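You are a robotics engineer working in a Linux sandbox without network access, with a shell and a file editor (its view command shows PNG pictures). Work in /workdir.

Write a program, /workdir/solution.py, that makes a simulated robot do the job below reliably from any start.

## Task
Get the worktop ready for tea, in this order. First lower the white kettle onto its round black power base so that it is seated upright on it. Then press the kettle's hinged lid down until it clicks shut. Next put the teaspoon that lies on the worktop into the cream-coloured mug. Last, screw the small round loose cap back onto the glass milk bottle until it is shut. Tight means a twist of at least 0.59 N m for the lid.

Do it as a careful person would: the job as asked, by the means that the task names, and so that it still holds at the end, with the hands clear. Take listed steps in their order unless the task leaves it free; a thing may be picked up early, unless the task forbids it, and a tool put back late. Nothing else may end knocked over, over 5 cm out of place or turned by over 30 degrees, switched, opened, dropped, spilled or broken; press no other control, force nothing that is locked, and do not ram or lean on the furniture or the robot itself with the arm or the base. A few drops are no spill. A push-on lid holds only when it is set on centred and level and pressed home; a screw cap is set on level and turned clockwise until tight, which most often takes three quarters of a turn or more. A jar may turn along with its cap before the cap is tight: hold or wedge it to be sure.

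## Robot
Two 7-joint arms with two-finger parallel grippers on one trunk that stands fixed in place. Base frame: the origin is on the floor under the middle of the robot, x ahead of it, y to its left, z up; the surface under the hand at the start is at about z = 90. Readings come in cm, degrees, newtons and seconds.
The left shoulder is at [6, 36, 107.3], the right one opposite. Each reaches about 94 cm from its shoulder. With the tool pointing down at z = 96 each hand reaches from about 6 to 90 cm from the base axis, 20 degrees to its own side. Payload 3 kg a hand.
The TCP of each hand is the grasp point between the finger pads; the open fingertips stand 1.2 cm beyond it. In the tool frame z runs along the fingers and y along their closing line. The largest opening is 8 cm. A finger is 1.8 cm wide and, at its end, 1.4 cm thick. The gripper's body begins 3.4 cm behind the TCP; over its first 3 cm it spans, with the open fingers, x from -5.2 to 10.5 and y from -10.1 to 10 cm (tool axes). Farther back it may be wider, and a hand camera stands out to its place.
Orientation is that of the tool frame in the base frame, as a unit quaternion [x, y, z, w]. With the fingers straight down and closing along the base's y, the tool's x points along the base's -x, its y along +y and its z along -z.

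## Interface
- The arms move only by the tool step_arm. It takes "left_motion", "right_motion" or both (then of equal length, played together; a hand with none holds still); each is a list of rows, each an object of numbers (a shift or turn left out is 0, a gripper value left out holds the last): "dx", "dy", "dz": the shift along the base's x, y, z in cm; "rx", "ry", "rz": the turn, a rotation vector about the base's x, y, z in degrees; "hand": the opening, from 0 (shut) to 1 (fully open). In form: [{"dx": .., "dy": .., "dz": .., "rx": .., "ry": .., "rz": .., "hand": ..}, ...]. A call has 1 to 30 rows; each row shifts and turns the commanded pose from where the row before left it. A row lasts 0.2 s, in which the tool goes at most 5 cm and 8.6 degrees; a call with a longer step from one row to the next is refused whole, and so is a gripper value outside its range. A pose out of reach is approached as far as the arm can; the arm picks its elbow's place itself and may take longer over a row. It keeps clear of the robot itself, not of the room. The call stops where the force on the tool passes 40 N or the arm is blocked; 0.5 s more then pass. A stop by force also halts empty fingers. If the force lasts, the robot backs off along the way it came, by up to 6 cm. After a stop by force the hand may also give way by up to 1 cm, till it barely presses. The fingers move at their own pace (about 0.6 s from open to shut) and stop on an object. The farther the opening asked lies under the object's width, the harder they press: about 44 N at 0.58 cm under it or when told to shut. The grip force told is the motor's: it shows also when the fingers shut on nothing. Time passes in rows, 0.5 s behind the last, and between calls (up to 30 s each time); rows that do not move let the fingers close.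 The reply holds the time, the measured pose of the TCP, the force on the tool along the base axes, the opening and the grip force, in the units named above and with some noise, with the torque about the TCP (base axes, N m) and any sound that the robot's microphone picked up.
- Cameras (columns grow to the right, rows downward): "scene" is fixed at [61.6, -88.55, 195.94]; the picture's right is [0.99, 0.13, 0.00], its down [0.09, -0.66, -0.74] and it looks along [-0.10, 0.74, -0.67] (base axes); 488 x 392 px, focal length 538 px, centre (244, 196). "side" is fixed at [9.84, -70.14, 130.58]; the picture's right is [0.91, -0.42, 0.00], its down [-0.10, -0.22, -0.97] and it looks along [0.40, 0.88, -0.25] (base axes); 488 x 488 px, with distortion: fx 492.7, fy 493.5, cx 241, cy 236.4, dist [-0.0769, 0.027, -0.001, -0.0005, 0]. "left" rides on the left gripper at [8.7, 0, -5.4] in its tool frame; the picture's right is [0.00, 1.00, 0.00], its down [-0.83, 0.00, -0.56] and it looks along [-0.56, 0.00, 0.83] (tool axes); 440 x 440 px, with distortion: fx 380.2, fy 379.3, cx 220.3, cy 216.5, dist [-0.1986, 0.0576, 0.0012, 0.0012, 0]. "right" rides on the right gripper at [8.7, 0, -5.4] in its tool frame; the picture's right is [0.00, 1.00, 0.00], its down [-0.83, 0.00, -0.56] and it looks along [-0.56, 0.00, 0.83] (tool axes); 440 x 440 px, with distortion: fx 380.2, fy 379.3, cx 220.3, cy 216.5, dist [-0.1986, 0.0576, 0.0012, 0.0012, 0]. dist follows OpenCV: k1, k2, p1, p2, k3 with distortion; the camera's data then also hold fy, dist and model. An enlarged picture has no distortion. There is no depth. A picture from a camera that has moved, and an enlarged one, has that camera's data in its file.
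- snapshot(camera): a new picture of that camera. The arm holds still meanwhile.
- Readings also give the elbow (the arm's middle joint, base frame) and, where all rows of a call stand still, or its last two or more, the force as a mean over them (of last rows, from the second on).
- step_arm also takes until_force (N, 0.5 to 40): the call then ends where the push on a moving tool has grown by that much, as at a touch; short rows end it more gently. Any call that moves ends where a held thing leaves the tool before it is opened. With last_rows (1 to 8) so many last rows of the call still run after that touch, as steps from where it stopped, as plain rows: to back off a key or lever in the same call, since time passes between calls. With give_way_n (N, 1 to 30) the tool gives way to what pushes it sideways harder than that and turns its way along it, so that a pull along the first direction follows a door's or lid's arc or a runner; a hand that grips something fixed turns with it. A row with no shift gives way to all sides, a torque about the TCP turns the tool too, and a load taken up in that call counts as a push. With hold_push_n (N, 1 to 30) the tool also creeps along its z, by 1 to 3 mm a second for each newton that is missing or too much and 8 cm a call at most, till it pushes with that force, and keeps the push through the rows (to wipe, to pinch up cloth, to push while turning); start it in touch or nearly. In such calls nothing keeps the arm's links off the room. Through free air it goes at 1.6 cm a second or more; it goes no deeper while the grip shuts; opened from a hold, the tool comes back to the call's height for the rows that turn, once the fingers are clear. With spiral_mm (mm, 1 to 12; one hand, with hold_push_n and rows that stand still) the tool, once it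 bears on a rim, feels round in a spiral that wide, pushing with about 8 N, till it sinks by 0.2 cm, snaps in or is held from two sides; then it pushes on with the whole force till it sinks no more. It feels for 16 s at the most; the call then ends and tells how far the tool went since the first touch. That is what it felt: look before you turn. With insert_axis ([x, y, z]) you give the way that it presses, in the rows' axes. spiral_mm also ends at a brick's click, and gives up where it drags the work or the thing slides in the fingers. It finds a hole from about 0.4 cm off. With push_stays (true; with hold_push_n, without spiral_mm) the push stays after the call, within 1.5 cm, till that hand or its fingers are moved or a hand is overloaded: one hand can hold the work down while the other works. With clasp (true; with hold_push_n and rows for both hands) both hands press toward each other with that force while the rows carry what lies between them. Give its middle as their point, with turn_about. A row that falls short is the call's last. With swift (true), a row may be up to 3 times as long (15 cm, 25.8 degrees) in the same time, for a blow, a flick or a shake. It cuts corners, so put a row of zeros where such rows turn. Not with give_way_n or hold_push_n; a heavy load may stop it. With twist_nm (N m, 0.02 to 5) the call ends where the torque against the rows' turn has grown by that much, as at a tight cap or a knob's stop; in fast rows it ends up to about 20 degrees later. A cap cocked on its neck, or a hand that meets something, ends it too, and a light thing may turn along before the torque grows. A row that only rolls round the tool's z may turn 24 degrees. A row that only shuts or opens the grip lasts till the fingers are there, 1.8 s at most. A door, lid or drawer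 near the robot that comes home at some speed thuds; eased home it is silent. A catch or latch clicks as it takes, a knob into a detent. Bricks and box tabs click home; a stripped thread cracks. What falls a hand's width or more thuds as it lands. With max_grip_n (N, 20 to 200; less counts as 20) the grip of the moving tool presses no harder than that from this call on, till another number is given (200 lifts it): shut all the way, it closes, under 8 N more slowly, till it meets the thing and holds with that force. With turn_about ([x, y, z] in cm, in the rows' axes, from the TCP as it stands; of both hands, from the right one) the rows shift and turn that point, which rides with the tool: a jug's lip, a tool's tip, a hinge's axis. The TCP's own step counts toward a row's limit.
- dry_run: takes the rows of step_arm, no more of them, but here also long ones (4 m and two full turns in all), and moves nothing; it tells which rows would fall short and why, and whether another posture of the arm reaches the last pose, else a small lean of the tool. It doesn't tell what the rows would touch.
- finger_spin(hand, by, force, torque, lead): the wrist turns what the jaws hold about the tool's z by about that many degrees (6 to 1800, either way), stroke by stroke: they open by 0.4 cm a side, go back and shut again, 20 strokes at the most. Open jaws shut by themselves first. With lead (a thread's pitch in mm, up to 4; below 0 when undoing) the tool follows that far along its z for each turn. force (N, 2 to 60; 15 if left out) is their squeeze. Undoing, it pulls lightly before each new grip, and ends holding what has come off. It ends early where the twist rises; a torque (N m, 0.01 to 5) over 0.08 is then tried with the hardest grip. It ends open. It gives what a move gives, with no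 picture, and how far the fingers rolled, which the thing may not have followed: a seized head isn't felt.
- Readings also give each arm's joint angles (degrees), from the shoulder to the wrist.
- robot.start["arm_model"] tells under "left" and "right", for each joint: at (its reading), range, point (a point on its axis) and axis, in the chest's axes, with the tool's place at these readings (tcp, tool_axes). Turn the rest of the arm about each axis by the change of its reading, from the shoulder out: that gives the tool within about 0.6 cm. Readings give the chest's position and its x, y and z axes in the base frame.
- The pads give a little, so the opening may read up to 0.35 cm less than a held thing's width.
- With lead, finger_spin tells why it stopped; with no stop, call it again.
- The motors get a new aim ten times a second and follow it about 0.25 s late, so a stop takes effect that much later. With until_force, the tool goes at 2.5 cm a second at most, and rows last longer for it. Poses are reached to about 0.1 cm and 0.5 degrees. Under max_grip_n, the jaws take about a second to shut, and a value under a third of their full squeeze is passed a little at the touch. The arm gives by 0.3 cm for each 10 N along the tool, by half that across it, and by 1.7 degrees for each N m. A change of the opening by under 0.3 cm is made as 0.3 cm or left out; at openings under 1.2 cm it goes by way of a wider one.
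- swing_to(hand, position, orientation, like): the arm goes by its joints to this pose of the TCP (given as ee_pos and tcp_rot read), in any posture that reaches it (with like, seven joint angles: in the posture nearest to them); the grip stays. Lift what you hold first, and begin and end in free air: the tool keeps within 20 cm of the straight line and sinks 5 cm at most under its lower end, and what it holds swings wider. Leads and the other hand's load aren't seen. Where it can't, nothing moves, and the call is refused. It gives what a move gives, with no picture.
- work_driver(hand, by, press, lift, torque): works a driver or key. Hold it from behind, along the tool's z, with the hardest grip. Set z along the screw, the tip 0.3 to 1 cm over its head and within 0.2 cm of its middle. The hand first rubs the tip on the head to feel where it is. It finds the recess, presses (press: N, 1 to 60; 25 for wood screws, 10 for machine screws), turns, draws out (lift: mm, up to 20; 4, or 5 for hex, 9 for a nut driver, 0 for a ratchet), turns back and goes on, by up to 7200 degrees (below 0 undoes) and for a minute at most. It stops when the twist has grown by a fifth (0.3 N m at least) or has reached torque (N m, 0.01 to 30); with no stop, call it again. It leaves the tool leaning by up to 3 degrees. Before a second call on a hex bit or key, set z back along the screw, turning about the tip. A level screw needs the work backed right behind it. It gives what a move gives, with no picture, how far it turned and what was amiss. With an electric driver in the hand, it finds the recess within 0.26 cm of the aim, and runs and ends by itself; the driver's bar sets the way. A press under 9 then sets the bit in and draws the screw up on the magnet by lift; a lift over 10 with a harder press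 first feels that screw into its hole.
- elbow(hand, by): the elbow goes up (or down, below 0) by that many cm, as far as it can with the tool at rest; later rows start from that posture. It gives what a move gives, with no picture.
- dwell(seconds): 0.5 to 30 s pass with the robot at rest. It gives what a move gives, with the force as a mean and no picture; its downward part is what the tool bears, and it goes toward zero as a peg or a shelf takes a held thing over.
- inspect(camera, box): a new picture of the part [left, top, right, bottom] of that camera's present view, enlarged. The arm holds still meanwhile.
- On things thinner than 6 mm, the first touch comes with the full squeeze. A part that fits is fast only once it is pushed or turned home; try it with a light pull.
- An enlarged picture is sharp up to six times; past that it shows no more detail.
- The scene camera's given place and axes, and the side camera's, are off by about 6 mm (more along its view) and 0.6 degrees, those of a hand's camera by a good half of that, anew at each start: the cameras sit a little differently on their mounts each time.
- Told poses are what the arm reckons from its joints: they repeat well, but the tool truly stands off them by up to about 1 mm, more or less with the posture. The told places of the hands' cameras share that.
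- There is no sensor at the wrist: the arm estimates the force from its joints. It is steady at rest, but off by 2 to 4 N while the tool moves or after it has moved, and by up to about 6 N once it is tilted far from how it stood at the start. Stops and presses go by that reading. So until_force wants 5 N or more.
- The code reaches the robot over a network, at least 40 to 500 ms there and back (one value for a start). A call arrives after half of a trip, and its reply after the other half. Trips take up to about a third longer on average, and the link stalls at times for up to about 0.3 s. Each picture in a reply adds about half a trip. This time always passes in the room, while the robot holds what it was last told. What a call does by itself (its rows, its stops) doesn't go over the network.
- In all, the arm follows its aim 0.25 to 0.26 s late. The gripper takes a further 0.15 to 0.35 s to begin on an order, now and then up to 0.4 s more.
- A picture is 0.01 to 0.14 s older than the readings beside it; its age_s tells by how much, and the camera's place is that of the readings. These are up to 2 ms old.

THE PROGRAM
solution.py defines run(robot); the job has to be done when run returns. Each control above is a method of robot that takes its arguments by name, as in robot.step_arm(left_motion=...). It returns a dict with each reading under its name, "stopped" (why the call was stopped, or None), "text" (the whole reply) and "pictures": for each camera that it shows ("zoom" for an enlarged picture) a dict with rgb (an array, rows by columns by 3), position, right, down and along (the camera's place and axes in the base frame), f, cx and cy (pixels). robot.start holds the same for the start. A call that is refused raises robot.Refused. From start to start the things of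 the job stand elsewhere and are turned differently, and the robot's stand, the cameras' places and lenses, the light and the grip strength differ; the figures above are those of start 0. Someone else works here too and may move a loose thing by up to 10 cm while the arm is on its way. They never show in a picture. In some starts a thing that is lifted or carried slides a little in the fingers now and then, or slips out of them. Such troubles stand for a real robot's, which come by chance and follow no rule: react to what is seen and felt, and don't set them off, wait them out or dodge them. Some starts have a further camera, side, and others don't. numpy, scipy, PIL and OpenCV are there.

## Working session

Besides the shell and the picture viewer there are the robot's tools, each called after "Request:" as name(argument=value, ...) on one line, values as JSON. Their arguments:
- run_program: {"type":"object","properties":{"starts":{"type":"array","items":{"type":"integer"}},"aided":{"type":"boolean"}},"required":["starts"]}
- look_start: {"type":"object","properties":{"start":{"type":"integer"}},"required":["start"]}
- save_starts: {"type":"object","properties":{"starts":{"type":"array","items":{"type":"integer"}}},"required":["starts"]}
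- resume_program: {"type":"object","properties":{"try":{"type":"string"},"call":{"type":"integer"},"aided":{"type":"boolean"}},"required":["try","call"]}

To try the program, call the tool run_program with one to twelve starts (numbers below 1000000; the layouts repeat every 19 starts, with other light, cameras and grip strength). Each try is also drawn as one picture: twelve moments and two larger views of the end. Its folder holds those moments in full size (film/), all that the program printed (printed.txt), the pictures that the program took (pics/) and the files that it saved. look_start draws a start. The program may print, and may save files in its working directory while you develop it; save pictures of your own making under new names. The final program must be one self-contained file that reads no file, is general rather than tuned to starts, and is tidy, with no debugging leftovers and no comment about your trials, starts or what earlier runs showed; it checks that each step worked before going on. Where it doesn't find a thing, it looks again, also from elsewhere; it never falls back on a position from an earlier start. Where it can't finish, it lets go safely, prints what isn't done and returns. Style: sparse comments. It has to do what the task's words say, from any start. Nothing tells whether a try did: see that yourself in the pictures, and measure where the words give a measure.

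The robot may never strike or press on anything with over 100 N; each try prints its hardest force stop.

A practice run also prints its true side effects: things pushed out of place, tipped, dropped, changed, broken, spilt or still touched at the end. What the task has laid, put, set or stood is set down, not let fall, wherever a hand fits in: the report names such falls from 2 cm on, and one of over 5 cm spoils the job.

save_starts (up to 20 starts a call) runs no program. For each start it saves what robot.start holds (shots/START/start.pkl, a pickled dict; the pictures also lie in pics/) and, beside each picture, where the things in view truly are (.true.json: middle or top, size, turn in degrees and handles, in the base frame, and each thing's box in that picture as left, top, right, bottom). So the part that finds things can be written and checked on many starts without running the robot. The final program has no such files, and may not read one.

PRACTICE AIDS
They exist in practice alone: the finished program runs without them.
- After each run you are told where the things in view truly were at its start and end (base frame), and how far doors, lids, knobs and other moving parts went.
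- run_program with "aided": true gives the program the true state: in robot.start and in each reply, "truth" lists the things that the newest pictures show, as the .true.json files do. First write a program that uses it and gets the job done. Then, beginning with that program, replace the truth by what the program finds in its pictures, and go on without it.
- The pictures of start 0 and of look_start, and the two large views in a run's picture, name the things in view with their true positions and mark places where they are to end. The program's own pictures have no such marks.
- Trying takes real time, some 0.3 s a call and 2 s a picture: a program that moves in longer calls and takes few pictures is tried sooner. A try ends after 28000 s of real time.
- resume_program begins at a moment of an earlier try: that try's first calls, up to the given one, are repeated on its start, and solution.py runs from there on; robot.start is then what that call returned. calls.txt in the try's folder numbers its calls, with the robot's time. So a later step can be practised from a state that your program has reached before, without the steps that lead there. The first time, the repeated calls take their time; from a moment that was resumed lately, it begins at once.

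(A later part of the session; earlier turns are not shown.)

```bash
cd /workdir && cat src/a_head.py src/b_arm.py; cat exp/imp.py; cat tools/devtail.py; cat extra/kettle_only.py
```

```text
"""Tea things: seat the kettle, shut its lid, put the teaspoon in the mug, cap the milk bottle.

Lengths are in cm, angles in degrees, forces in N. Poses are 4 x 4 matrices in the robot's base
frame, and most helpers take whole batches of them.
"""
import itertools
from collections import namedtuple
from contextlib import contextmanager, suppress

import cv2
import numpy as np
from numpy.linalg import inv
from scipy import ndimage
from scipy.spatial import KDTree
from scipy.spatial.transform import Rotation

TOP = 90.0
AHEAD, LEFT, UP = np.eye(3)
HANDS = ("left", "right")
RNG = np.random.default_rng(1)


class Trouble(Exception):
    """A step did not go as planned."""


# ---------------------------------------------------------------- geometry

def norm(v):
    return np.sqrt(np.einsum("...i,...i", v, v))


def unit(v):
    v = np.asarray(v, float)
    return v / np.maximum(norm(v), 1e-9)[..., None]


def xyz(x, y, z):
    return np.stack(np.broadcast_arrays(x, y, z), -1).astype(float)


def heading(angle):
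    return xyz(np.cos(np.radians(angle)), np.sin(np.radians(angle)), 0)


def bearing(v):
    return np.degrees(np.arctan2(v[..., 1], v[..., 0]))


def wrap(angle):
    return (angle + 180.0) % 360.0 - 180.0


def level(v, z=0.0):
    return xyz(v[..., 0], v[..., 1], z)


def spin(vector):
    """Rotation matrix of a rotation vector."""
    angle = np.radians(norm(vector))[..., None, None]
    cross = np.cross(np.eye(3), unit(vector)[..., None, :])
    return np.eye(3) + np.sin(angle) * cross + (1 - np.cos(angle)) * (cross @ cross)


def turn(axis, angle):
    return spin(np.asarray(angle, float)[..., None] * axis)


def turn_between(a, b):
    """Rotation vector that takes the orientation of pose a to that of pose b."""
    m = b[..., :3, :3] @ np.swapaxes(a[..., :3, :3], -1, -2)
    sine = xyz(m[..., 2, 1] - m[..., 1, 2], m[..., 0, 2] - m[..., 2, 0], m[..., 1, 0] - m[..., 0, 1])
    return unit(sine) * np.degrees(np.arctan2(norm(sine), np.einsum("...ii", m) - 1))[..., None]


def frame(position=(0, 0, 0), axes=np.eye(3)):
    T = np.zeros(np.broadcast_shapes(np.shape(position)[:-1], axes.shape[:-2]) + (4, 4))
    T[..., :3, :3], T[..., :3, 3], T[..., 3, 3] = axes, position, 1
    return T


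def upright(position, yaw=0.0):
    return frame(position, turn(UP, yaw))


def place(T):
    return T[..., :3, 3]


def yaw_of(T):
    return bearing(T[..., :3, 0])


def apply(T, points):
    """Points (..., n, 3) or one point, taken out of the frames T."""
    points = np.asarray(points, float)
    moved = points @ np.swapaxes(T[..., :3, :3], -1, -2)
    return moved + (place(T) if points.ndim == 1 else place(T)[..., None, :])


def shifted(T, by):
    return frame(place(T) + by, T[..., :3, :3])


def lifted(T, height):
    return shifted(T, xyz(0, 0, height))


def backed(T, distance):
    return shifted(T, -np.asarray(distance)[..., None] * T[..., :3, 2])


def tool_pose(position, azimuth, lean=0.0, roll=0.0):
    """Fingers lean from straight down toward the azimuth; at roll 0 the camera is on the underside."""
    return frame(position, turn(UP, azimuth) @ turn(LEFT, 180 - np.asarray(lean)) @ turn(UP, roll))


def blend(a, b, count):
    """Poses (..., count, 4, 4) on the straight way from a, which is left out, to b."""
    part = np.arange(1, count + 1)[:, None] / count
    return frame(place(a)[..., None, :] + part * (place(b) - place(a))[..., None, :],
                 spin(part * turn_between(a, b)[..., None, :]) @ a[..., None, :3, :3])


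def chain(first, *legs):
    """A path from the first pose through legs (pose, count of steps)."""
    parts = [first[..., None, :, :]]
    for goal, count in legs:
        parts.append(blend(parts[-1][..., -1, :, :], goal, count))
    batch = np.broadcast_shapes(*(part.shape[:-3] for part in parts))
    return np.concatenate([np.broadcast_to(part, batch + part.shape[-3:]) for part in parts], -3)


def resample(path, step, angle, ease=0):
    """Poses along a path, at most step and angle apart, with some slower ones at either end."""
    shifts, turns = np.diff(place(path), axis=0), turn_between(path[:-1], path[1:])
    marks = np.r_[0, np.cumsum(np.maximum(norm(shifts) / step, norm(turns) / angle) + 1e-6)]
    rows = np.arange(int(np.ceil(marks[-1])) + ease)
    speed = np.minimum(np.minimum(rows + 1, len(rows) - rows), ease + 1)
    at = np.interp(np.cumsum(speed) / speed.sum() * marks[-1], marks, np.arange(len(marks)))
    leg = np.minimum(at.astype(int), len(shifts) - 1)
    part = (at - leg)[:, None]
    return frame(place(path)[leg] + part * shifts[leg], spin(part * turns[leg]) @ path[leg, :3, :3])


def spacing(a, b):
    """Distances between all points of a and all points of b."""
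    square = (a * a).sum(-1)[..., None] + (b * b).sum(-1)[..., None, :] - 2 * a @ np.swapaxes(b, -1, -2)
    return np.sqrt(np.maximum(square, 0))


def polyline(corners, step):
    """Evenly spread points along a line through the corners; further columns are interpolated too."""
    corners = np.array(corners, float)
    marks = np.r_[0, np.cumsum(norm(np.diff(corners[:, :3], axis=0)))]
    at = np.linspace(0, marks[-1], int(marks[-1] / step) + 2)
    return np.stack([np.interp(at, marks, column) for column in corners.T], -1)


def draw(low, high, count):
    return RNG.uniform(low, high, count)


# ---------------------------------------------------------------- the arms

# Balls (joint, x, y, z, radius) that cover the right arm at zero readings, from its shoulder.
LINK_BALLS = np.array([
    (1, 0, -7.5, 0, 6.0), (1, 0, -2, -6, 6.5), (1, 0, 0, -14, 6.5), (1, 0, 0, -24, 8.0),
    (2, 0, 7.5, 0, 6.0), (2, 0, 3, 6, 6.5), (2, 0, 0, 13, 6.2), (2, 0, 0, 19, 6.2),
    (3, 1, 1, 25, 6.2), (3, 5, 3.5, 29, 6.0), (3, 8.2, 6, 31.6, 5.8),
    (4, 8.2, -6, 31.6, 5.8), (4, 8.2, 0, 31.6, 5.8), (4, 4, -3.5, 35, 6.0), (4, 0.3, -0.5, 40, 6.2),
    (5, 0, 0.5, 47, 6.2), (5, 0, 5, 52, 4.8), (5, 0, 7.7, 57, 3.8), (5, 0, 8.7, 62.5, 4.0),
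    (5, 0, 8.2, 70, 5.2), (5, 0, 3, 70, 5.5),
    (6, 0, -1, 70, 5.2), (6, -8.8, 0, 66, 5.0), (6, -7.5, 0, 71, 5.4), (7, -8.8, 0, 77, 4.8)], float)
# Balls (x, y, z, radius) in the tool frame: hand body, wrist buttons, camera and its mount.
HAND_BALLS = np.array(
    [(0, y, -5.6, 2.2) for y in np.linspace(-8.2, 8.2, 7)]
    + [(0, y, -8.0, 3.0) for y in np.linspace(-7.6, 7.6, 5)]
    + [(0, 6.2, -12.2, 3.0), (0, -6.2, -12.2, 3.0), (9.0, 0, -5.8, 2.0), (6.0, 0, -7.8, 1.4)]
    + [(-4.0, y, z, 1.5) for y in (-1.0, 1.0) for z in (-5.6, -7.6)], float)
LINKS, BODY = len(LINK_BALLS), len(LINK_BALLS) + len(HAND_BALLS)
REST = np.array([0.0, -32.0, 0.0, 105.0, 0.0, 100.0, 0.0])


def finger_balls(opening):
    return np.array([(0, s * (opening / 2 + y), z, r) for s in (-1, 1)
                     for y, z, r in ((0.7, 0.3, 1.0), (1.2, -2.0, 1.4))], float)


class Arm:
    """Kinematics of one arm, for many postures at once."""

    def __init__(self, model, chest, mirrored):
        self.low, self.high = np.array(model["range"], float).T
        self.axes = unit(model["axis"])
        self.points = np.array(model["point"], float) + chest
        self.shoulder = self.points[0].copy()
        tcp = frame(np.array(model["tcp"]) + chest, Rotation.from_matrix(np.array(model["tool_axes"]).T).as_matrix())
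        links = self.links(-np.array(model["at"], float)[None])[0]
        self.axes = np.einsum("jab,jb->ja", links[:, :3, :3], self.axes)
        self.points = np.array([apply(T, p) for T, p in zip(links, self.points)])
        self.tcp = links[6] @ tcp
        self.ball_link = LINK_BALLS[:, 0].astype(int) - 1
        self.ball_place = LINK_BALLS[:, 1:4] * [1, -1 if mirrored else 1, 1] + self.shoulder
        stock = RNG.uniform(np.maximum(self.low + 8, -150), np.minimum(self.high - 8, 195), (100000, 7))
        poses = np.concatenate([self.pose(part) for part in np.split(stock, 20)])
        useful = (np.abs(place(poses)[:, 2] - TOP - 25) < 35) & (place(poses)[:, 0] > -10) & (poses[:, 2, 2] < 0.4)
        self.stock, self.index = stock[useful], KDTree(np.c_[place(poses), 20 * poses[:, :3, 2]][useful])

    def links(self, q):
        K = np.cross(np.eye(3), self.axes[:, None, :])
        twist = frame(-(K @ self.points[..., None])[..., 0], K)
        twist[:, 3, 3] = 0
        a = np.radians(q)[..., None, None]
        T = np.eye(4) + np.sin(a) * twist + (1 - np.cos(a)) * (twist @ twist)
        for j in range(1, 7):
            T[:, j] = T[:, j - 1] @ T[:, j]
        return T

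    def pose(self, q):
        return self.links(np.reshape(q, (-1, 7)))[:, 6].reshape(np.shape(q)[:-1] + (4, 4)) @ self.tcp

    def solve(self, goals, q, rounds=30, damping=0.05):
        """Damped least squares from the postures q; gives the postures and which of them arrived."""
        q, busy = np.array(q, float), np.arange(len(q))
        for _ in range(rounds):
            links = self.links(q[busy])
            tool = links[:, 6] @ self.tcp
            miss = np.c_[(place(goals[busy]) - place(tool)) / 30, np.radians(turn_between(tool, goals[busy]))]
            far = norm(miss) > 1.5e-3
            busy, links, tool, miss = busy[far], links[far], tool[far], miss[far]
            if not len(busy):
                break
            axes = (links[..., :3, :3] @ self.axes[..., None])[..., 0]
            points = (links[..., :3, :3] @ self.points[..., None])[..., 0] + place(links)
            Jt = np.concatenate([np.cross(axes, place(tool)[:, None] - points) / 30, axes], -1)
            miss *= np.minimum(1, 0.6 / norm(miss))[:, None]
            step = Jt @ np.linalg.solve(Jt.transpose(0, 2, 1) @ Jt + damping ** 2 * np.eye(6), miss[..., None])
            q[busy] = np.clip(q[busy] + np.degrees(step[..., 0]), self.low, self.high)
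        return q, ~np.isin(np.arange(len(q)), busy)

    def seeds(self, goals):
        """For each goal, one of the stored postures that bring the tool near it."""
        near = self.index.query(np.c_[place(goals), 20 * goals[:, :3, 2]], 12)[1]
        q = self.stock[near[np.arange(len(goals)), RNG.integers(0, 12, len(goals))]]
        poses, middle = self.pose(q), (self.low[6] + self.high[6]) / 2
        roll = bearing((inv(poses) @ goals)[:, :3, 0]) * np.sign(self.axes[6] @ self.tcp[:3, 2])
        q[:, 6] = np.clip(middle + wrap(q[:, 6] + roll - middle), self.low[6], self.high[6])
        return q

    def slack(self, q):
        return np.minimum(q - self.low, self.high - q).min(-1)

    def balls(self, q, riding):
        """Centres (posture, ball, xyz) and radii of the links' balls, then of those riding on the tool."""
        links = self.links(q)
        own = links[:, self.ball_link]
        centres = (own[..., :3, :3] @ self.ball_place[..., None])[..., 0] + place(own)
        return (np.concatenate([centres, apply(links[:, 6] @ self.tcp, riding[:, :3])], 1),
                np.r_[LINK_BALLS[:, 4], riding[:, 3]])


# ---------------------------------------------------------------- obstacles and path planning

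class Solid:
    """Boxes (three ranges), upright cylinders (x, y, radius, low, high) and balls (x, y, z, radius)."""

    def __init__(self, boxes=(), cylinders=(), balls=()):
        self.boxes = np.array(boxes, float).reshape(-1, 3, 2)
        self.cylinders = np.array(cylinders, float).reshape(-1, 5)
        self.balls = np.array(balls, float).reshape(-1, 4)
        hoops = [np.c_[[x, y, z] + (r - 1) * heading(np.arange(0, 360, 25)), np.ones(15)]
                 for x, y, r, low, high in self.cylinders for z in np.arange(low + 1, high, 3.0)]
        self.shell = np.vstack(hoops + [self.balls])
        corners = np.vstack([self.boxes[..., 0], self.boxes[..., 1], self.shell[:, :3] - self.shell[:, 3:] - 3,
                             self.shell[:, :3] + self.shell[:, 3:] + 3])
        self.bounds = corners.min(0) - 12, corners.max(0) + 12

    def distance(self, points):
        """Distance of points from the surface, negative inside; only near ones are told exactly."""
        result = np.full(points.shape[:-1], 20.0)
        near = ((points > self.bounds[0]) & (points < self.bounds[1])).all(-1)
        points, best = points[near], result[near]
        for box in self.boxes:
            out = np.abs(points - box.mean(1)) - (box[:, 1] - box[:, 0]) / 2
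            best = np.minimum(best, norm(np.maximum(out, 0)) + np.minimum(out.max(-1, initial=-99), 0))
        for x, y, radius, low, high in self.cylinders:
            side = np.hypot(points[:, 0] - x, points[:, 1] - y) - radius
            end = np.abs(points[:, 2] - (low + high) / 2) - (high - low) / 2
            best = np.minimum(best, np.hypot(side.clip(0), end.clip(0)) + np.minimum(np.maximum(side, end), 0))
        if len(self.balls):
            best = np.minimum(best, (spacing(points, self.balls[:, :3]) - self.balls[:, 3]).min(-1))
        result[near] = best
        return result


def distance_to(placed, points):
    """Distance of points from the nearest of some solids, each given as (pose, solid)."""
    return np.min([solid.distance(apply(inv(pose), points)) for pose, solid in placed], 0)


Plan = namedtuple("Plan", "index posture score")
Task = namedtuple("Task", "solid poses")


class Space:
    """The room that one arm and its hand have among the obstacles and over the worktop."""

    def __init__(self, arm, posture, obstacles, worktop, opening):
        self.arm, self.posture, self.obstacles, self.worktop = arm, posture, obstacles, worktop
        self.riding, self.pits = np.vstack([HAND_BALLS, finger_balls(opening)]), []

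    def laden(self, balls, pits):
        """Adds a small load, which is not to be taken into the pits."""
        self.riding, self.pits = np.vstack([self.riding, balls]), pits
        return self

    def gaps(self, centres, radii, body, task):
        """Least gap of balls; at a task only the first so many keep off the worktop and its thing.

        Gaps to these two count for more, as their places are known best."""
        least = (distance_to(self.obstacles, centres) - radii).min(-1)
        if task is not None:
            centres, radii = centres[..., :body, :], radii[:body]
            least = np.minimum(least, 2.5 * (task.solid.distance(apply(inv(task.poses), centres)) - radii).min(-1) + 0.5)
        return np.minimum(least, 1.5 * (distance_to([self.worktop], centres) - radii).min(-1))

    def clearance(self, q, task=None):
        """Least gap for each posture; the arm's links count with an extra margin."""
        centres, radii = self.arm.balls(q.reshape(-1, 7), self.riding)
        padded = radii + (np.arange(len(radii)) < LINKS)
        least = self.gaps(centres[:, 4:].reshape(q.shape[:-1] + (-1, 3)), padded[4:], BODY - 4, task)
        for near, far, margin in ((slice(0, 8), slice(19, None), 1.5), (slice(8, 19), slice(LINKS, None), -1.0)):
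            own = spacing(centres[:, near], centres[:, far]) - radii[near, None] - radii[far]
            least = np.minimum(least, own.min((1, 2)).reshape(least.shape) - margin)
        if self.pits:
            least = np.minimum(least, distance_to(self.pits, centres[:, -1]).reshape(least.shape))
< truncated lines 338-344 >
...d Task(task.solid, np.broadcast_to(task.poses, paths.shape)[index, step])
            centres = apply(paths[index, step], self.riding[:, :3])
            index = index[self.gaps(centres, self.riding[:, 3], len(HAND_BALLS), here) > need]
        return index

    def sift(self, paths, task=None, merit=0.0, tries=600, need=0.4, thrift=0.004):
        """Ranks the tool paths (path, step) that the arm can follow, each with a posture to start in.

        A task gives the solid that is handled and its pose at every step. Thrift favours postures near the present one."""
        index = self.passable(paths, task, need)
        if not len(index):
            return []
        index = np.resize(RNG.permutation(index), tries)
        q = self.arm.seeds(paths[index, 0])
        q[::4] = self.posture + RNG.normal(0, 12, q[::4].shape)
        q, fine = self.arm.solve(paths[index, 0], q)
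        index, track, stride = index[fine], q[fine, None], np.zeros(fine.sum())
        for step in range(1, paths.shape[1]):
            q, fine = self.arm.solve(paths[index, step], track[:, -1], rounds=7, damping=0.02)
            stride = np.maximum(stride, np.abs(q - track[:, -1]).max(1, initial=0))
            fine &= stride < 28
            index, track, stride = index[fine], np.concatenate([track, q[:, None]], 1)[fine], stride[fine]
        if not len(index):
            return []
        gap = self.clearance(track, task and Task(task.solid, np.broadcast_to(task.poses, paths.shape)[index]))
        slack = self.arm.slack(track).min(1)
        score = (np.minimum(gap.min(1), 3) + 0.3 * np.minimum(gap, 4).mean(1) + 0.12 * np.minimum(slack, 18)
                 - 0.05 * stride + np.broadcast_to(merit, len(paths))[index]
                 - thrift * norm(track[:, 0] - self.posture) - 0.003 * norm(track[:, 0, :5] - REST[:5]))
        return [Plan(index[i], track[i, 0], score[i]) for i in np.argsort(-score) if gap[i].min() > need and slack[i] > 4]

    def route(self, goal, margin=2.5, rounds=700):
        """Postures that lead to the goal by straight joint moves (bidirectional RRT), or None."""
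        start = self.posture
        ends = self.clearance(np.array([start, goal])) - 0.15

        def free(a, b):
            q = np.linspace(a, b, int(np.abs(b - a).max() / 2.0) + 2)
            need = np.minimum(ends[0] + 0.08 * norm(q - start), ends[1] + 0.08 * norm(q - goal))
            return (self.clearance(q) >= np.minimum(need, margin)).all()

        def grow(tree, target):
            nodes, parents = tree
            i = int(np.argmin(norm(np.array(nodes) - target)))
            way = target - nodes[i]
            new = nodes[i] + way * min(1.0, RNG.uniform(15, 70) / max(norm(way), 1e-6))
            if not free(nodes[i], new):
                return None
            nodes.append(new)
            parents.append(i)
            return new

        def branch(tree):
            i, out = len(tree[0]) - 1, []
            while i >= 0:
                out.append(tree[0][i])
                i = tree[1][i]
            return out

        if free(start, goal):
            return [start, goal]
        trees = [([start], [-1]), ([goal], [-1])]
        for k in range(rounds):
            target = start + RNG.uniform() * (goal - start) + RNG.normal(0, 30 + 0.1 * k, 7)
            reached = new = grow(trees[k % 2], np.clip(target, self.arm.low + 4, self.arm.high - 4))
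            while reached is not None:
                reached = grow(trees[1 - k % 2], new)
                if reached is not None and norm(reached - new) < 1e-6:
                    return self.shorten(branch(trees[0])[::-1] + branch(trees[1])[1:], free)
        return None

    @staticmethod
    def shorten(path, free):
        for _ in range(30):
            if len(path) < 3:
                break
            i, j = np.sort(RNG.choice(len(path) - 1, 2, replace=False))
            a, b = (path[k] + RNG.uniform() * (path[k + 1] - path[k]) for k in (i, j))
            if free(a, b):
                path = path[:i + 1] + [a, b] + path[j + 1:]
        out, i = [path[0]], 0
        while i < len(path) - 1:
            i = next(j for j in range(len(path) - 1, i, -1) if j == i + 1 or free(path[i], path[j]))
            out.append(path[i])
        return out
import sys; sys.path.insert(0,'/workdir/tools')
from rv import *
r,s,i0=map(int,sys.argv[1:4]); R=Run(r,s); i0-=1
p0=R.pic(i0); pose0=R.at(i0)['kettle']; imp=Imprint(p0,KINDS['kettle'],pose0); held=inv(pose0)@p0.tool
def draw_(p,pose,col,im=None): return overlay(p.rgb,p.pixels(apply(pose,imp.points)),1.2,col,im)
ims=[draw_(p0,pose0,(0,255,0))]
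for i in map(int,sys.argv[4:]):
    p=R.pic(i-1); pose=p.tool@inv(held); new,share=imp.follow(p,pose,place(held))
    s0=np.minimum(imp.contrast(p,pose,1.4),imp.first[1.4]).sum()/imp.first[1.4].sum()
    k=R.things(i-1)['kettle']; print(i,'share %.2f unmoved %.2f'%(share,s0),'move',apply(inv(pose),place(new)).round(1),(pose[:3,:3].T@turn_between(pose,new)).round(1),'true centre in expected frame',apply(inv(pose),k['centre']).round(1),'tilt',k.get('tilt'),'yaw',wrap(k['yaw']-yaw_of(pose)).round(1))
    ims.append(draw_(p,new,(0,0,255),draw_(p,pose,(0,255,0))))
save(ims,3)


# ================================================================ development only
import json as _json, time as _time, traceback as _tb
np.set_printoptions(precision=2, suppress=True, linewidth=220)
_NAMES = {'kettle': 'kettle', 'base': 'kettle base', 'mug': 'mug', 'spoon': 'teaspoon', 'bottle': 'glass milk bottle', 'cap': 'lid', 'timer': 'kitchen timer'}
_T, _META, _STATE = {}, [], {'n': 0, 'tag': '', 't': 0, 'k': None, 'calls': 0}


def _wanted(t):
    if t['name'] == 'lid':
        return t['size'][0] < 6
    if t['name'] == 'mug':
        return bool(_STATE['k']) and norm(apply(inv(_STATE['k'].room), np.array(t['centre']))[:2] - [-16.4, -68.6]) > 5
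    return True


def _true(name):
    t = _T.get(_NAMES.get(name))
    if t is None:
        return None
    c = np.array(t.get('centre', t.get('top')), float)
    y = t.get('yaw', 0)
    c[2] = t['foot_top_z'][0] if 'foot_top_z' in t else c[2] - 1.7
    return upright(c - {'kettle': 3.1, 'mug': 1.9}.get(name, 0) * heading(y), y)


def _err(k, name, pose):
    t = _true(name)
    if t is None or pose is None:
        return 'at %s' % (None if pose is None else np.r_[place(pose), yaw_of(pose)])
    return 'err %s yaw %.1f tilt %s%s' % (place(pose) - place(t), wrap(yaw_of(pose) - yaw_of(t)) * k.kinds[name].turns, _T[_NAMES[name]].get('tilt'), ' XXX' if norm(level(place(pose) - place(t))) > 1.5 else '')


_out, _print = open('log.txt', 'w'), print


def print(*a, **k):
    _print(*a, file=_out, flush=True)
    if not str(a[0]).startswith('['):
        _print(*[str(x)[:100] for x in a])


def _log(*a):
    print('[%5.1f #%d p%d]' % (_STATE['t'], _STATE['calls'], _STATE['n']), *a, flush=True)


def _patch(cls, name):
    def deco(f):
        old = getattr(cls, name)
        setattr(cls, name, lambda self, *a, **k: f(old, self, *a, **k))
    return deco


@_patch(Rig, 'call')
def _(old, self, name, **k):
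    _STATE['calls'] += 1
    r = old(self, name, **k)
    _STATE['t'] = r.get('t', _STATE['t'])
    for t in filter(_wanted, r.get('truth') or []):
        p = _T.get(t['name'])
        if p and 'now' in t and abs(t['now'] - p['now']) > 1:
            _log('   truth:', t['name'], p['now'], '->', t['now'])
        if p and t['name'] in _NAMES.values() and norm(np.subtract(t.get('centre', t.get('top')), p.get('centre', p.get('top')))) > 1 and name == 'snapshot':
            _log('   truth: moved', t['name'], p.get('centre', p.get('top')), '->', t.get('centre', t.get('top')), t.get('yaw'), t.get('tilt'))
        _T[t['name']] = t
    if (r.get('stopped') and not (k.get('until_force') and 'as much as was asked' in r['stopped'] and len(_STATE.get('down', '')))) or r.get('heard'):
        _log('   ', name, 'stopped:', (r.get('stopped') or '')[:110], 'heard:', r.get('heard'))
    return r


@_patch(Rig, 'snapshot')
def _(old, self, hand):
    p = old(self, hand)
    tool = self.pose(hand)
    k = _STATE['k']
    _STATE['n'] += 1
    _META.append(dict(hand=hand, tool=tool.tolist(), mount=self.mounts[hand].tolist(), opening=self.opening(hand), tag=_STATE['tag'], t=_STATE['t'],
                      truth=self.read.get('truth'), at={n: v.tolist() for n, v in k.at.items()} if k else {}, room=k.room.tolist() if k else None))
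    return p


@_patch(Kitchen, '__init__')
def _(old, self, rig):
    old(self, rig)
    _STATE['k'] = self
    for t in filter(_wanted, rig.robot.start.get('truth') or []):
        _T[t['name']] = t
    _STATE['k'] = self
    _log('room', place(self.room), yaw_of(self.room))


@_patch(Kitchen, 'survey')
def _(old, self, *a):
    _STATE['tag'] = 'survey'
    r = old(self, *a)
    _log('surveyed; room', place(self.room), yaw_of(self.room), r)
    _STATE['tag'] = ''
    return r


@_patch(Kitchen, 'locate')
def _(old, self, name, *a, **k):
    _STATE['tag'] = 'locate ' + name
    try:
        return old(self, name, *a, **k)
    finally:
        _STATE['tag'] = ''


_find, _like = find, likeness


def likeness(*a, **k):
    _STATE['like'] = _like(*a, **k)
    return _STATE['like']


def find(chart, kind, *a, **k):
    pose, score = _find(chart, kind, *a, **k)
    K = _STATE['k']
    name = next((n for n in K.kinds if K.kinds[n] is kind), None)
    _log('find', name, '%.2f' % score, _err(K, name, pose))
    return pose, score


@_patch(Kitchen, 'confirm')
def _(old, self, name, picture):
    _META[-1]['tag'] = 'confirm ' + name
    before = _err(self, name, self.at.get(name))
    try:
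        pose = old(self, name, picture)
        _log('confirm', name, '%.2f' % _STATE['like'], _err(self, name, pose))
    except Trouble:
        _log('confirm', name, '%.2f' % _STATE['like'], 'FAILED; expected', before)
        raise
    return pose


_sih, _sim, _marked = spoon_in_hand, spoon_in_mug, marked


def spoon_in_hand(picture, tool, held, rolled):
    _META[-1]['tag'] = 'inhand'
    h, score = _sih(picture, tool, held, rolled)
    t = _T.get('teaspoon')
    _log('spoon_in_hand %.2f' % score, 'rolled', rolled, 'pitch %.0f' % norm(turn_between(held, h)), 'shift', place(h) - place(held),
         'centre', apply(tool @ inv(h), [0, 0, 0.7]), t and (t['centre'], t.get('tilt')))
    return h, score


def spoon_in_mug(picture, mug):
    _META[-1]['tag'] = 'inmug'
    score = _sim(picture, mug)
    _log('spoon_in_mug %.2f' % score)
    return score


def marked(pictures, marks, poses, room):
    r = _marked(pictures, marks, poses, room)
    if _STATE.get('step') == 'shut_lid':
        _log('lid marked %.2f' % r)
    return r


@_patch(Tea, 'cap_is_held')
def _(old, self, picture, cap):
    _META[-1]['tag'] = 'capheld'
    t = _T.get('lid')
    _log('cap_is_held', np.array([likeness([picture], KINDS["cap"], lifted(cap, -s), []) for s in np.arange(0, 0.9, 0.1)]), _err(self, 'cap', cap))
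    return old(self, picture, cap)


@_patch(Tea, 'screw')
def _(old, self, hand, sweep):
    _STATE['tw'], _STATE['side'] = [], []
    try:
        r = old(self, hand, sweep)
        _log('screwed %.2f' % r, 'sweep', sweep, place(self.rig.pose(hand)))
        _STATE['after'] = 1
        return r
    finally:
        _log('twists', *['%.0f' % (100 * t) for t in _STATE['tw']])
        _log('sides', *['%.0f' % t for t in _STATE['side']])


@_patch(Rig, 'twist')
def _(old, self, hand):
    _STATE['tw'].append(old(self, hand))
    _STATE['side'].append(np.hypot(*self.read[hand + '_force'][:2]))
    return old(self, hand)


@_patch(Imprint, 'follow')
def _(old, self, picture, pose, pivot):
    _META[-1]['tag'] = 'follow'
    new, share = old(self, picture, pose, pivot)
    _STATE['follow'] = 's%.2f d%.1f a%.0f' % (share, norm(place(new) - place(pose)), norm(turn_between(new, pose)))
    return new, share


@_patch(Load, 'is_fast')
def _(old, self):
    _STATE['follow'] = ''
    r = old(self)
    t = _T.get(_NAMES[_STATE['carry']])
    _STATE['legs'].append('[%.1f w%.2f %s%s%s]' % (place(self.pose())[2] - TOP, self.rig.opening(self.hand), _STATE['follow'], ' t%d' % t.get('tilt', 0) if self.rig.read.get('truth') and t else '', '' if r else ' LOOSE'))
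    return r


@_patch(Kitchen, 'reach')
def _(old, self, hand, plans, *a):
    p = old(self, hand, plans, *a)
    if p.score:
        _log('reach', hand, 'n', len(plans), 'score %.1f' % p.score, p.posture.round(), 'off %.1f' % np.abs(self.rig.joints(hand) - p.posture).max())
    return p


@_patch(Rig, 'grip')
def _(old, self, hand, opening, *a):
    w = old(self, hand, opening, *a)
    if _STATE.pop('after', 0):
        _log('let go', self.read[hand + '_wrist_torque'], self.read[hand + '_force'])
    if opening == 0:
        _STATE['z'] = place(self.pose(hand))[2]
        _log('grip', hand, self.opening(hand), self.read[hand + '_finger_force'], place(self.pose(hand)))
    return w


def _kb():
    k, b = _T.get('kettle'), _T.get('kettle base')
    return ['| kettle', place(_true('kettle')), 't', k.get('tilt'), 'base', place(_true('base')), 'yaw', b.get('yaw'), 't', b.get('tilt')] if k and b else []


@_patch(Porter, 'set_down')
def _(old, self, hand, *a, **k):
    _STATE['down'] = 'x'
    r = old(self, hand, *a, **k)
    _STATE['down'] = ''
    _log('set_down', hand, '%.2f' % r, self.rig.read[hand + '_force'], self.rig.read[hand + '_wrist_torque'], self.rig.opening(hand), *(_kb() if a[0] == 'kettle' else []))
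    return r


@_patch(Porter, 'carry')
def _(old, self, hand, name, plans, *a, **k):
    if plans:
        t = plans[0].track
        _log('carry', name, hand, 'from', place(t[0]), 'yaw', yaw_of(t[[0, -1]]).round(), 'to', place(t[-1]), 'entry', (place(t[-2]) - place(t[-1]))[:2].round(1), 'lifts', (place(t)[1:-2, 2] - TOP).round().astype(int), 'open', plans[0].grasp.opening)
    _STATE['carry'], _STATE['legs'] = name, []
    try:
        return old(self, hand, name, plans, *a, **k)
    finally:
        _log('legs', *_STATE['legs'])


for _n in ('seat_kettle', 'shut_lid', 'put_spoon', 'cap_bottle', 'return_bottle', 'stand_clear'):
    def _wrap(n):
        old = getattr(Tea, n)

        def step(self, *a):
            _log('=====', n)
            _STATE['step'] = n
            try:
                return old(self, *a)
            except Trouble as e:
                _log('TROUBLE', e)
                raise
        step.__name__, step.__doc__ = n, old.__doc__
        setattr(Tea, n, step)
    _wrap(_n)


_run = run


def run(robot):
    try:
        _run(robot)
    finally:
        _log('end; cpu %.0f' % _time.process_time())
        _json.dump(_META, open('meta.json', 'w'))


def run(robot):
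    try:
        tea = Tea(Rig(robot))
        achieved(tea.seat_kettle, 2)
        _log('final', *_kb())
        for k in range(2):
            _STATE['tag'] = 'after'
            tea.view(place(tea.at['base']) + 3 * UP + [0, -6 * k, 0], 40)
    finally:
        _json.dump(_META, open('meta.json', 'w'))
```

```bash
cd /workdir && cat tools/rv.py; ls runs 2>/dev/null | tail; ls; cat exp/legs.py
```

```text
import sys; sys.path.insert(0,'/workdir/tools')
from vz import *
import os
def run_dir(r,s=None): return glob.glob(f'/workdir/runs/{int(r):03d}_start{"*" if s is None else s}')[0]
class Run:
    def __init__(s,r,st=None):
        s.dir=run_dir(r,st); s.meta=json.load(open(s.dir+'/meta.json')); s.start=int(s.dir.split('start')[1])
        s.files=sorted(f for f in glob.glob(s.dir+'/pics/*.png') if not os.path.basename(f).startswith('000_'))[-len(s.meta):]
        s.room=np.array(s.meta[-1]['room']) if s.meta[-1]['room'] else None
    def pic(s,i):
        m=s.meta[i]; d=raw(s.files[i]); T=np.array(m['tool']); p=Picture(d,T@np.array(m['mount'])); p.rgb=d['rgb']; p.data=d; p.tool=T
        for side in(-1,1): p.blank(apply(T,(FINGER_HULL+[0,m['opening']/2,0])*[1,side,1]))
        return p
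    def things(s,i):
        th={}
        for m in s.meta[:i+1]:
            for t in m['truth'] or []:
                if wanted(t,s.room): th[t['name']]=t
        return th
    def truth(s,i): return true_poses(s.things(i))
    def at(s,i): return {n:np.array(v) for n,v in s.meta[i]['at'].items()}
    def tagged(s,t): return [i for i,m in enumerate(s.meta) if m['tag']==t]
def show(p,items,k=1,label=''):
    im=cv2.resize(bright(p.rgb),None,fx=k,fy=k,interpolation=cv2.INTER_CUBIC)
    for kind,pose in items:
        pts,_=traced(p,kind.outline,pose,[(pose,kind.solid)]); overlay(None,p.pixels(apply(pose,pts)),k,im=im)
    cv2.putText(im,label,(4,16),0,0.55,(0,255,255),1); return im
def wanted(t,room):
    if t['name']=='lid': return t['size'][0]<6
    if t['name']=='mug': return norm(apply(inv(room),np.array(t['centre']))[:2]-[-16.4,-68.6])>4
    return True
031_start6
032_start6
033_start9
034_start9
035_start10
035_start13
035_start18
035_start8
036_start13
036_start18
exp
extra
old
pics
runs
shots
solution.py
src
start0
tools
viz
import sys; sys.path.insert(0,'/workdir/tools')
from rv import *
r=Run(int(sys.argv[1]),int(sys.argv[2])); lo,hi=map(int,sys.argv[3:5])
for i,m in enumerate(r.meta):
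    if lo<=i<=hi and m['truth']:
        T={t['name']:t for t in m['truth']}
        k,b=T.get('kettle'),T.get('kettle base')
        s=''
        if k:
            c=np.array(k['centre'])-3.1*heading(k['yaw']); s+='kettle %s yaw %.0f tilt %s foot %s'%(c.round(1),k['yaw'],k.get('tilt'),k['foot_top_z'][0])
        if b: s+=' | base %s yaw %s tilt %s'%(b.get('centre',b.get('top')),b.get('yaw'),b.get('tilt'))
        print(i,'%.0f'%m['t'],m['tag'],m['hand'],np.array(m['tool'])[:3,3].round(1),s)
```

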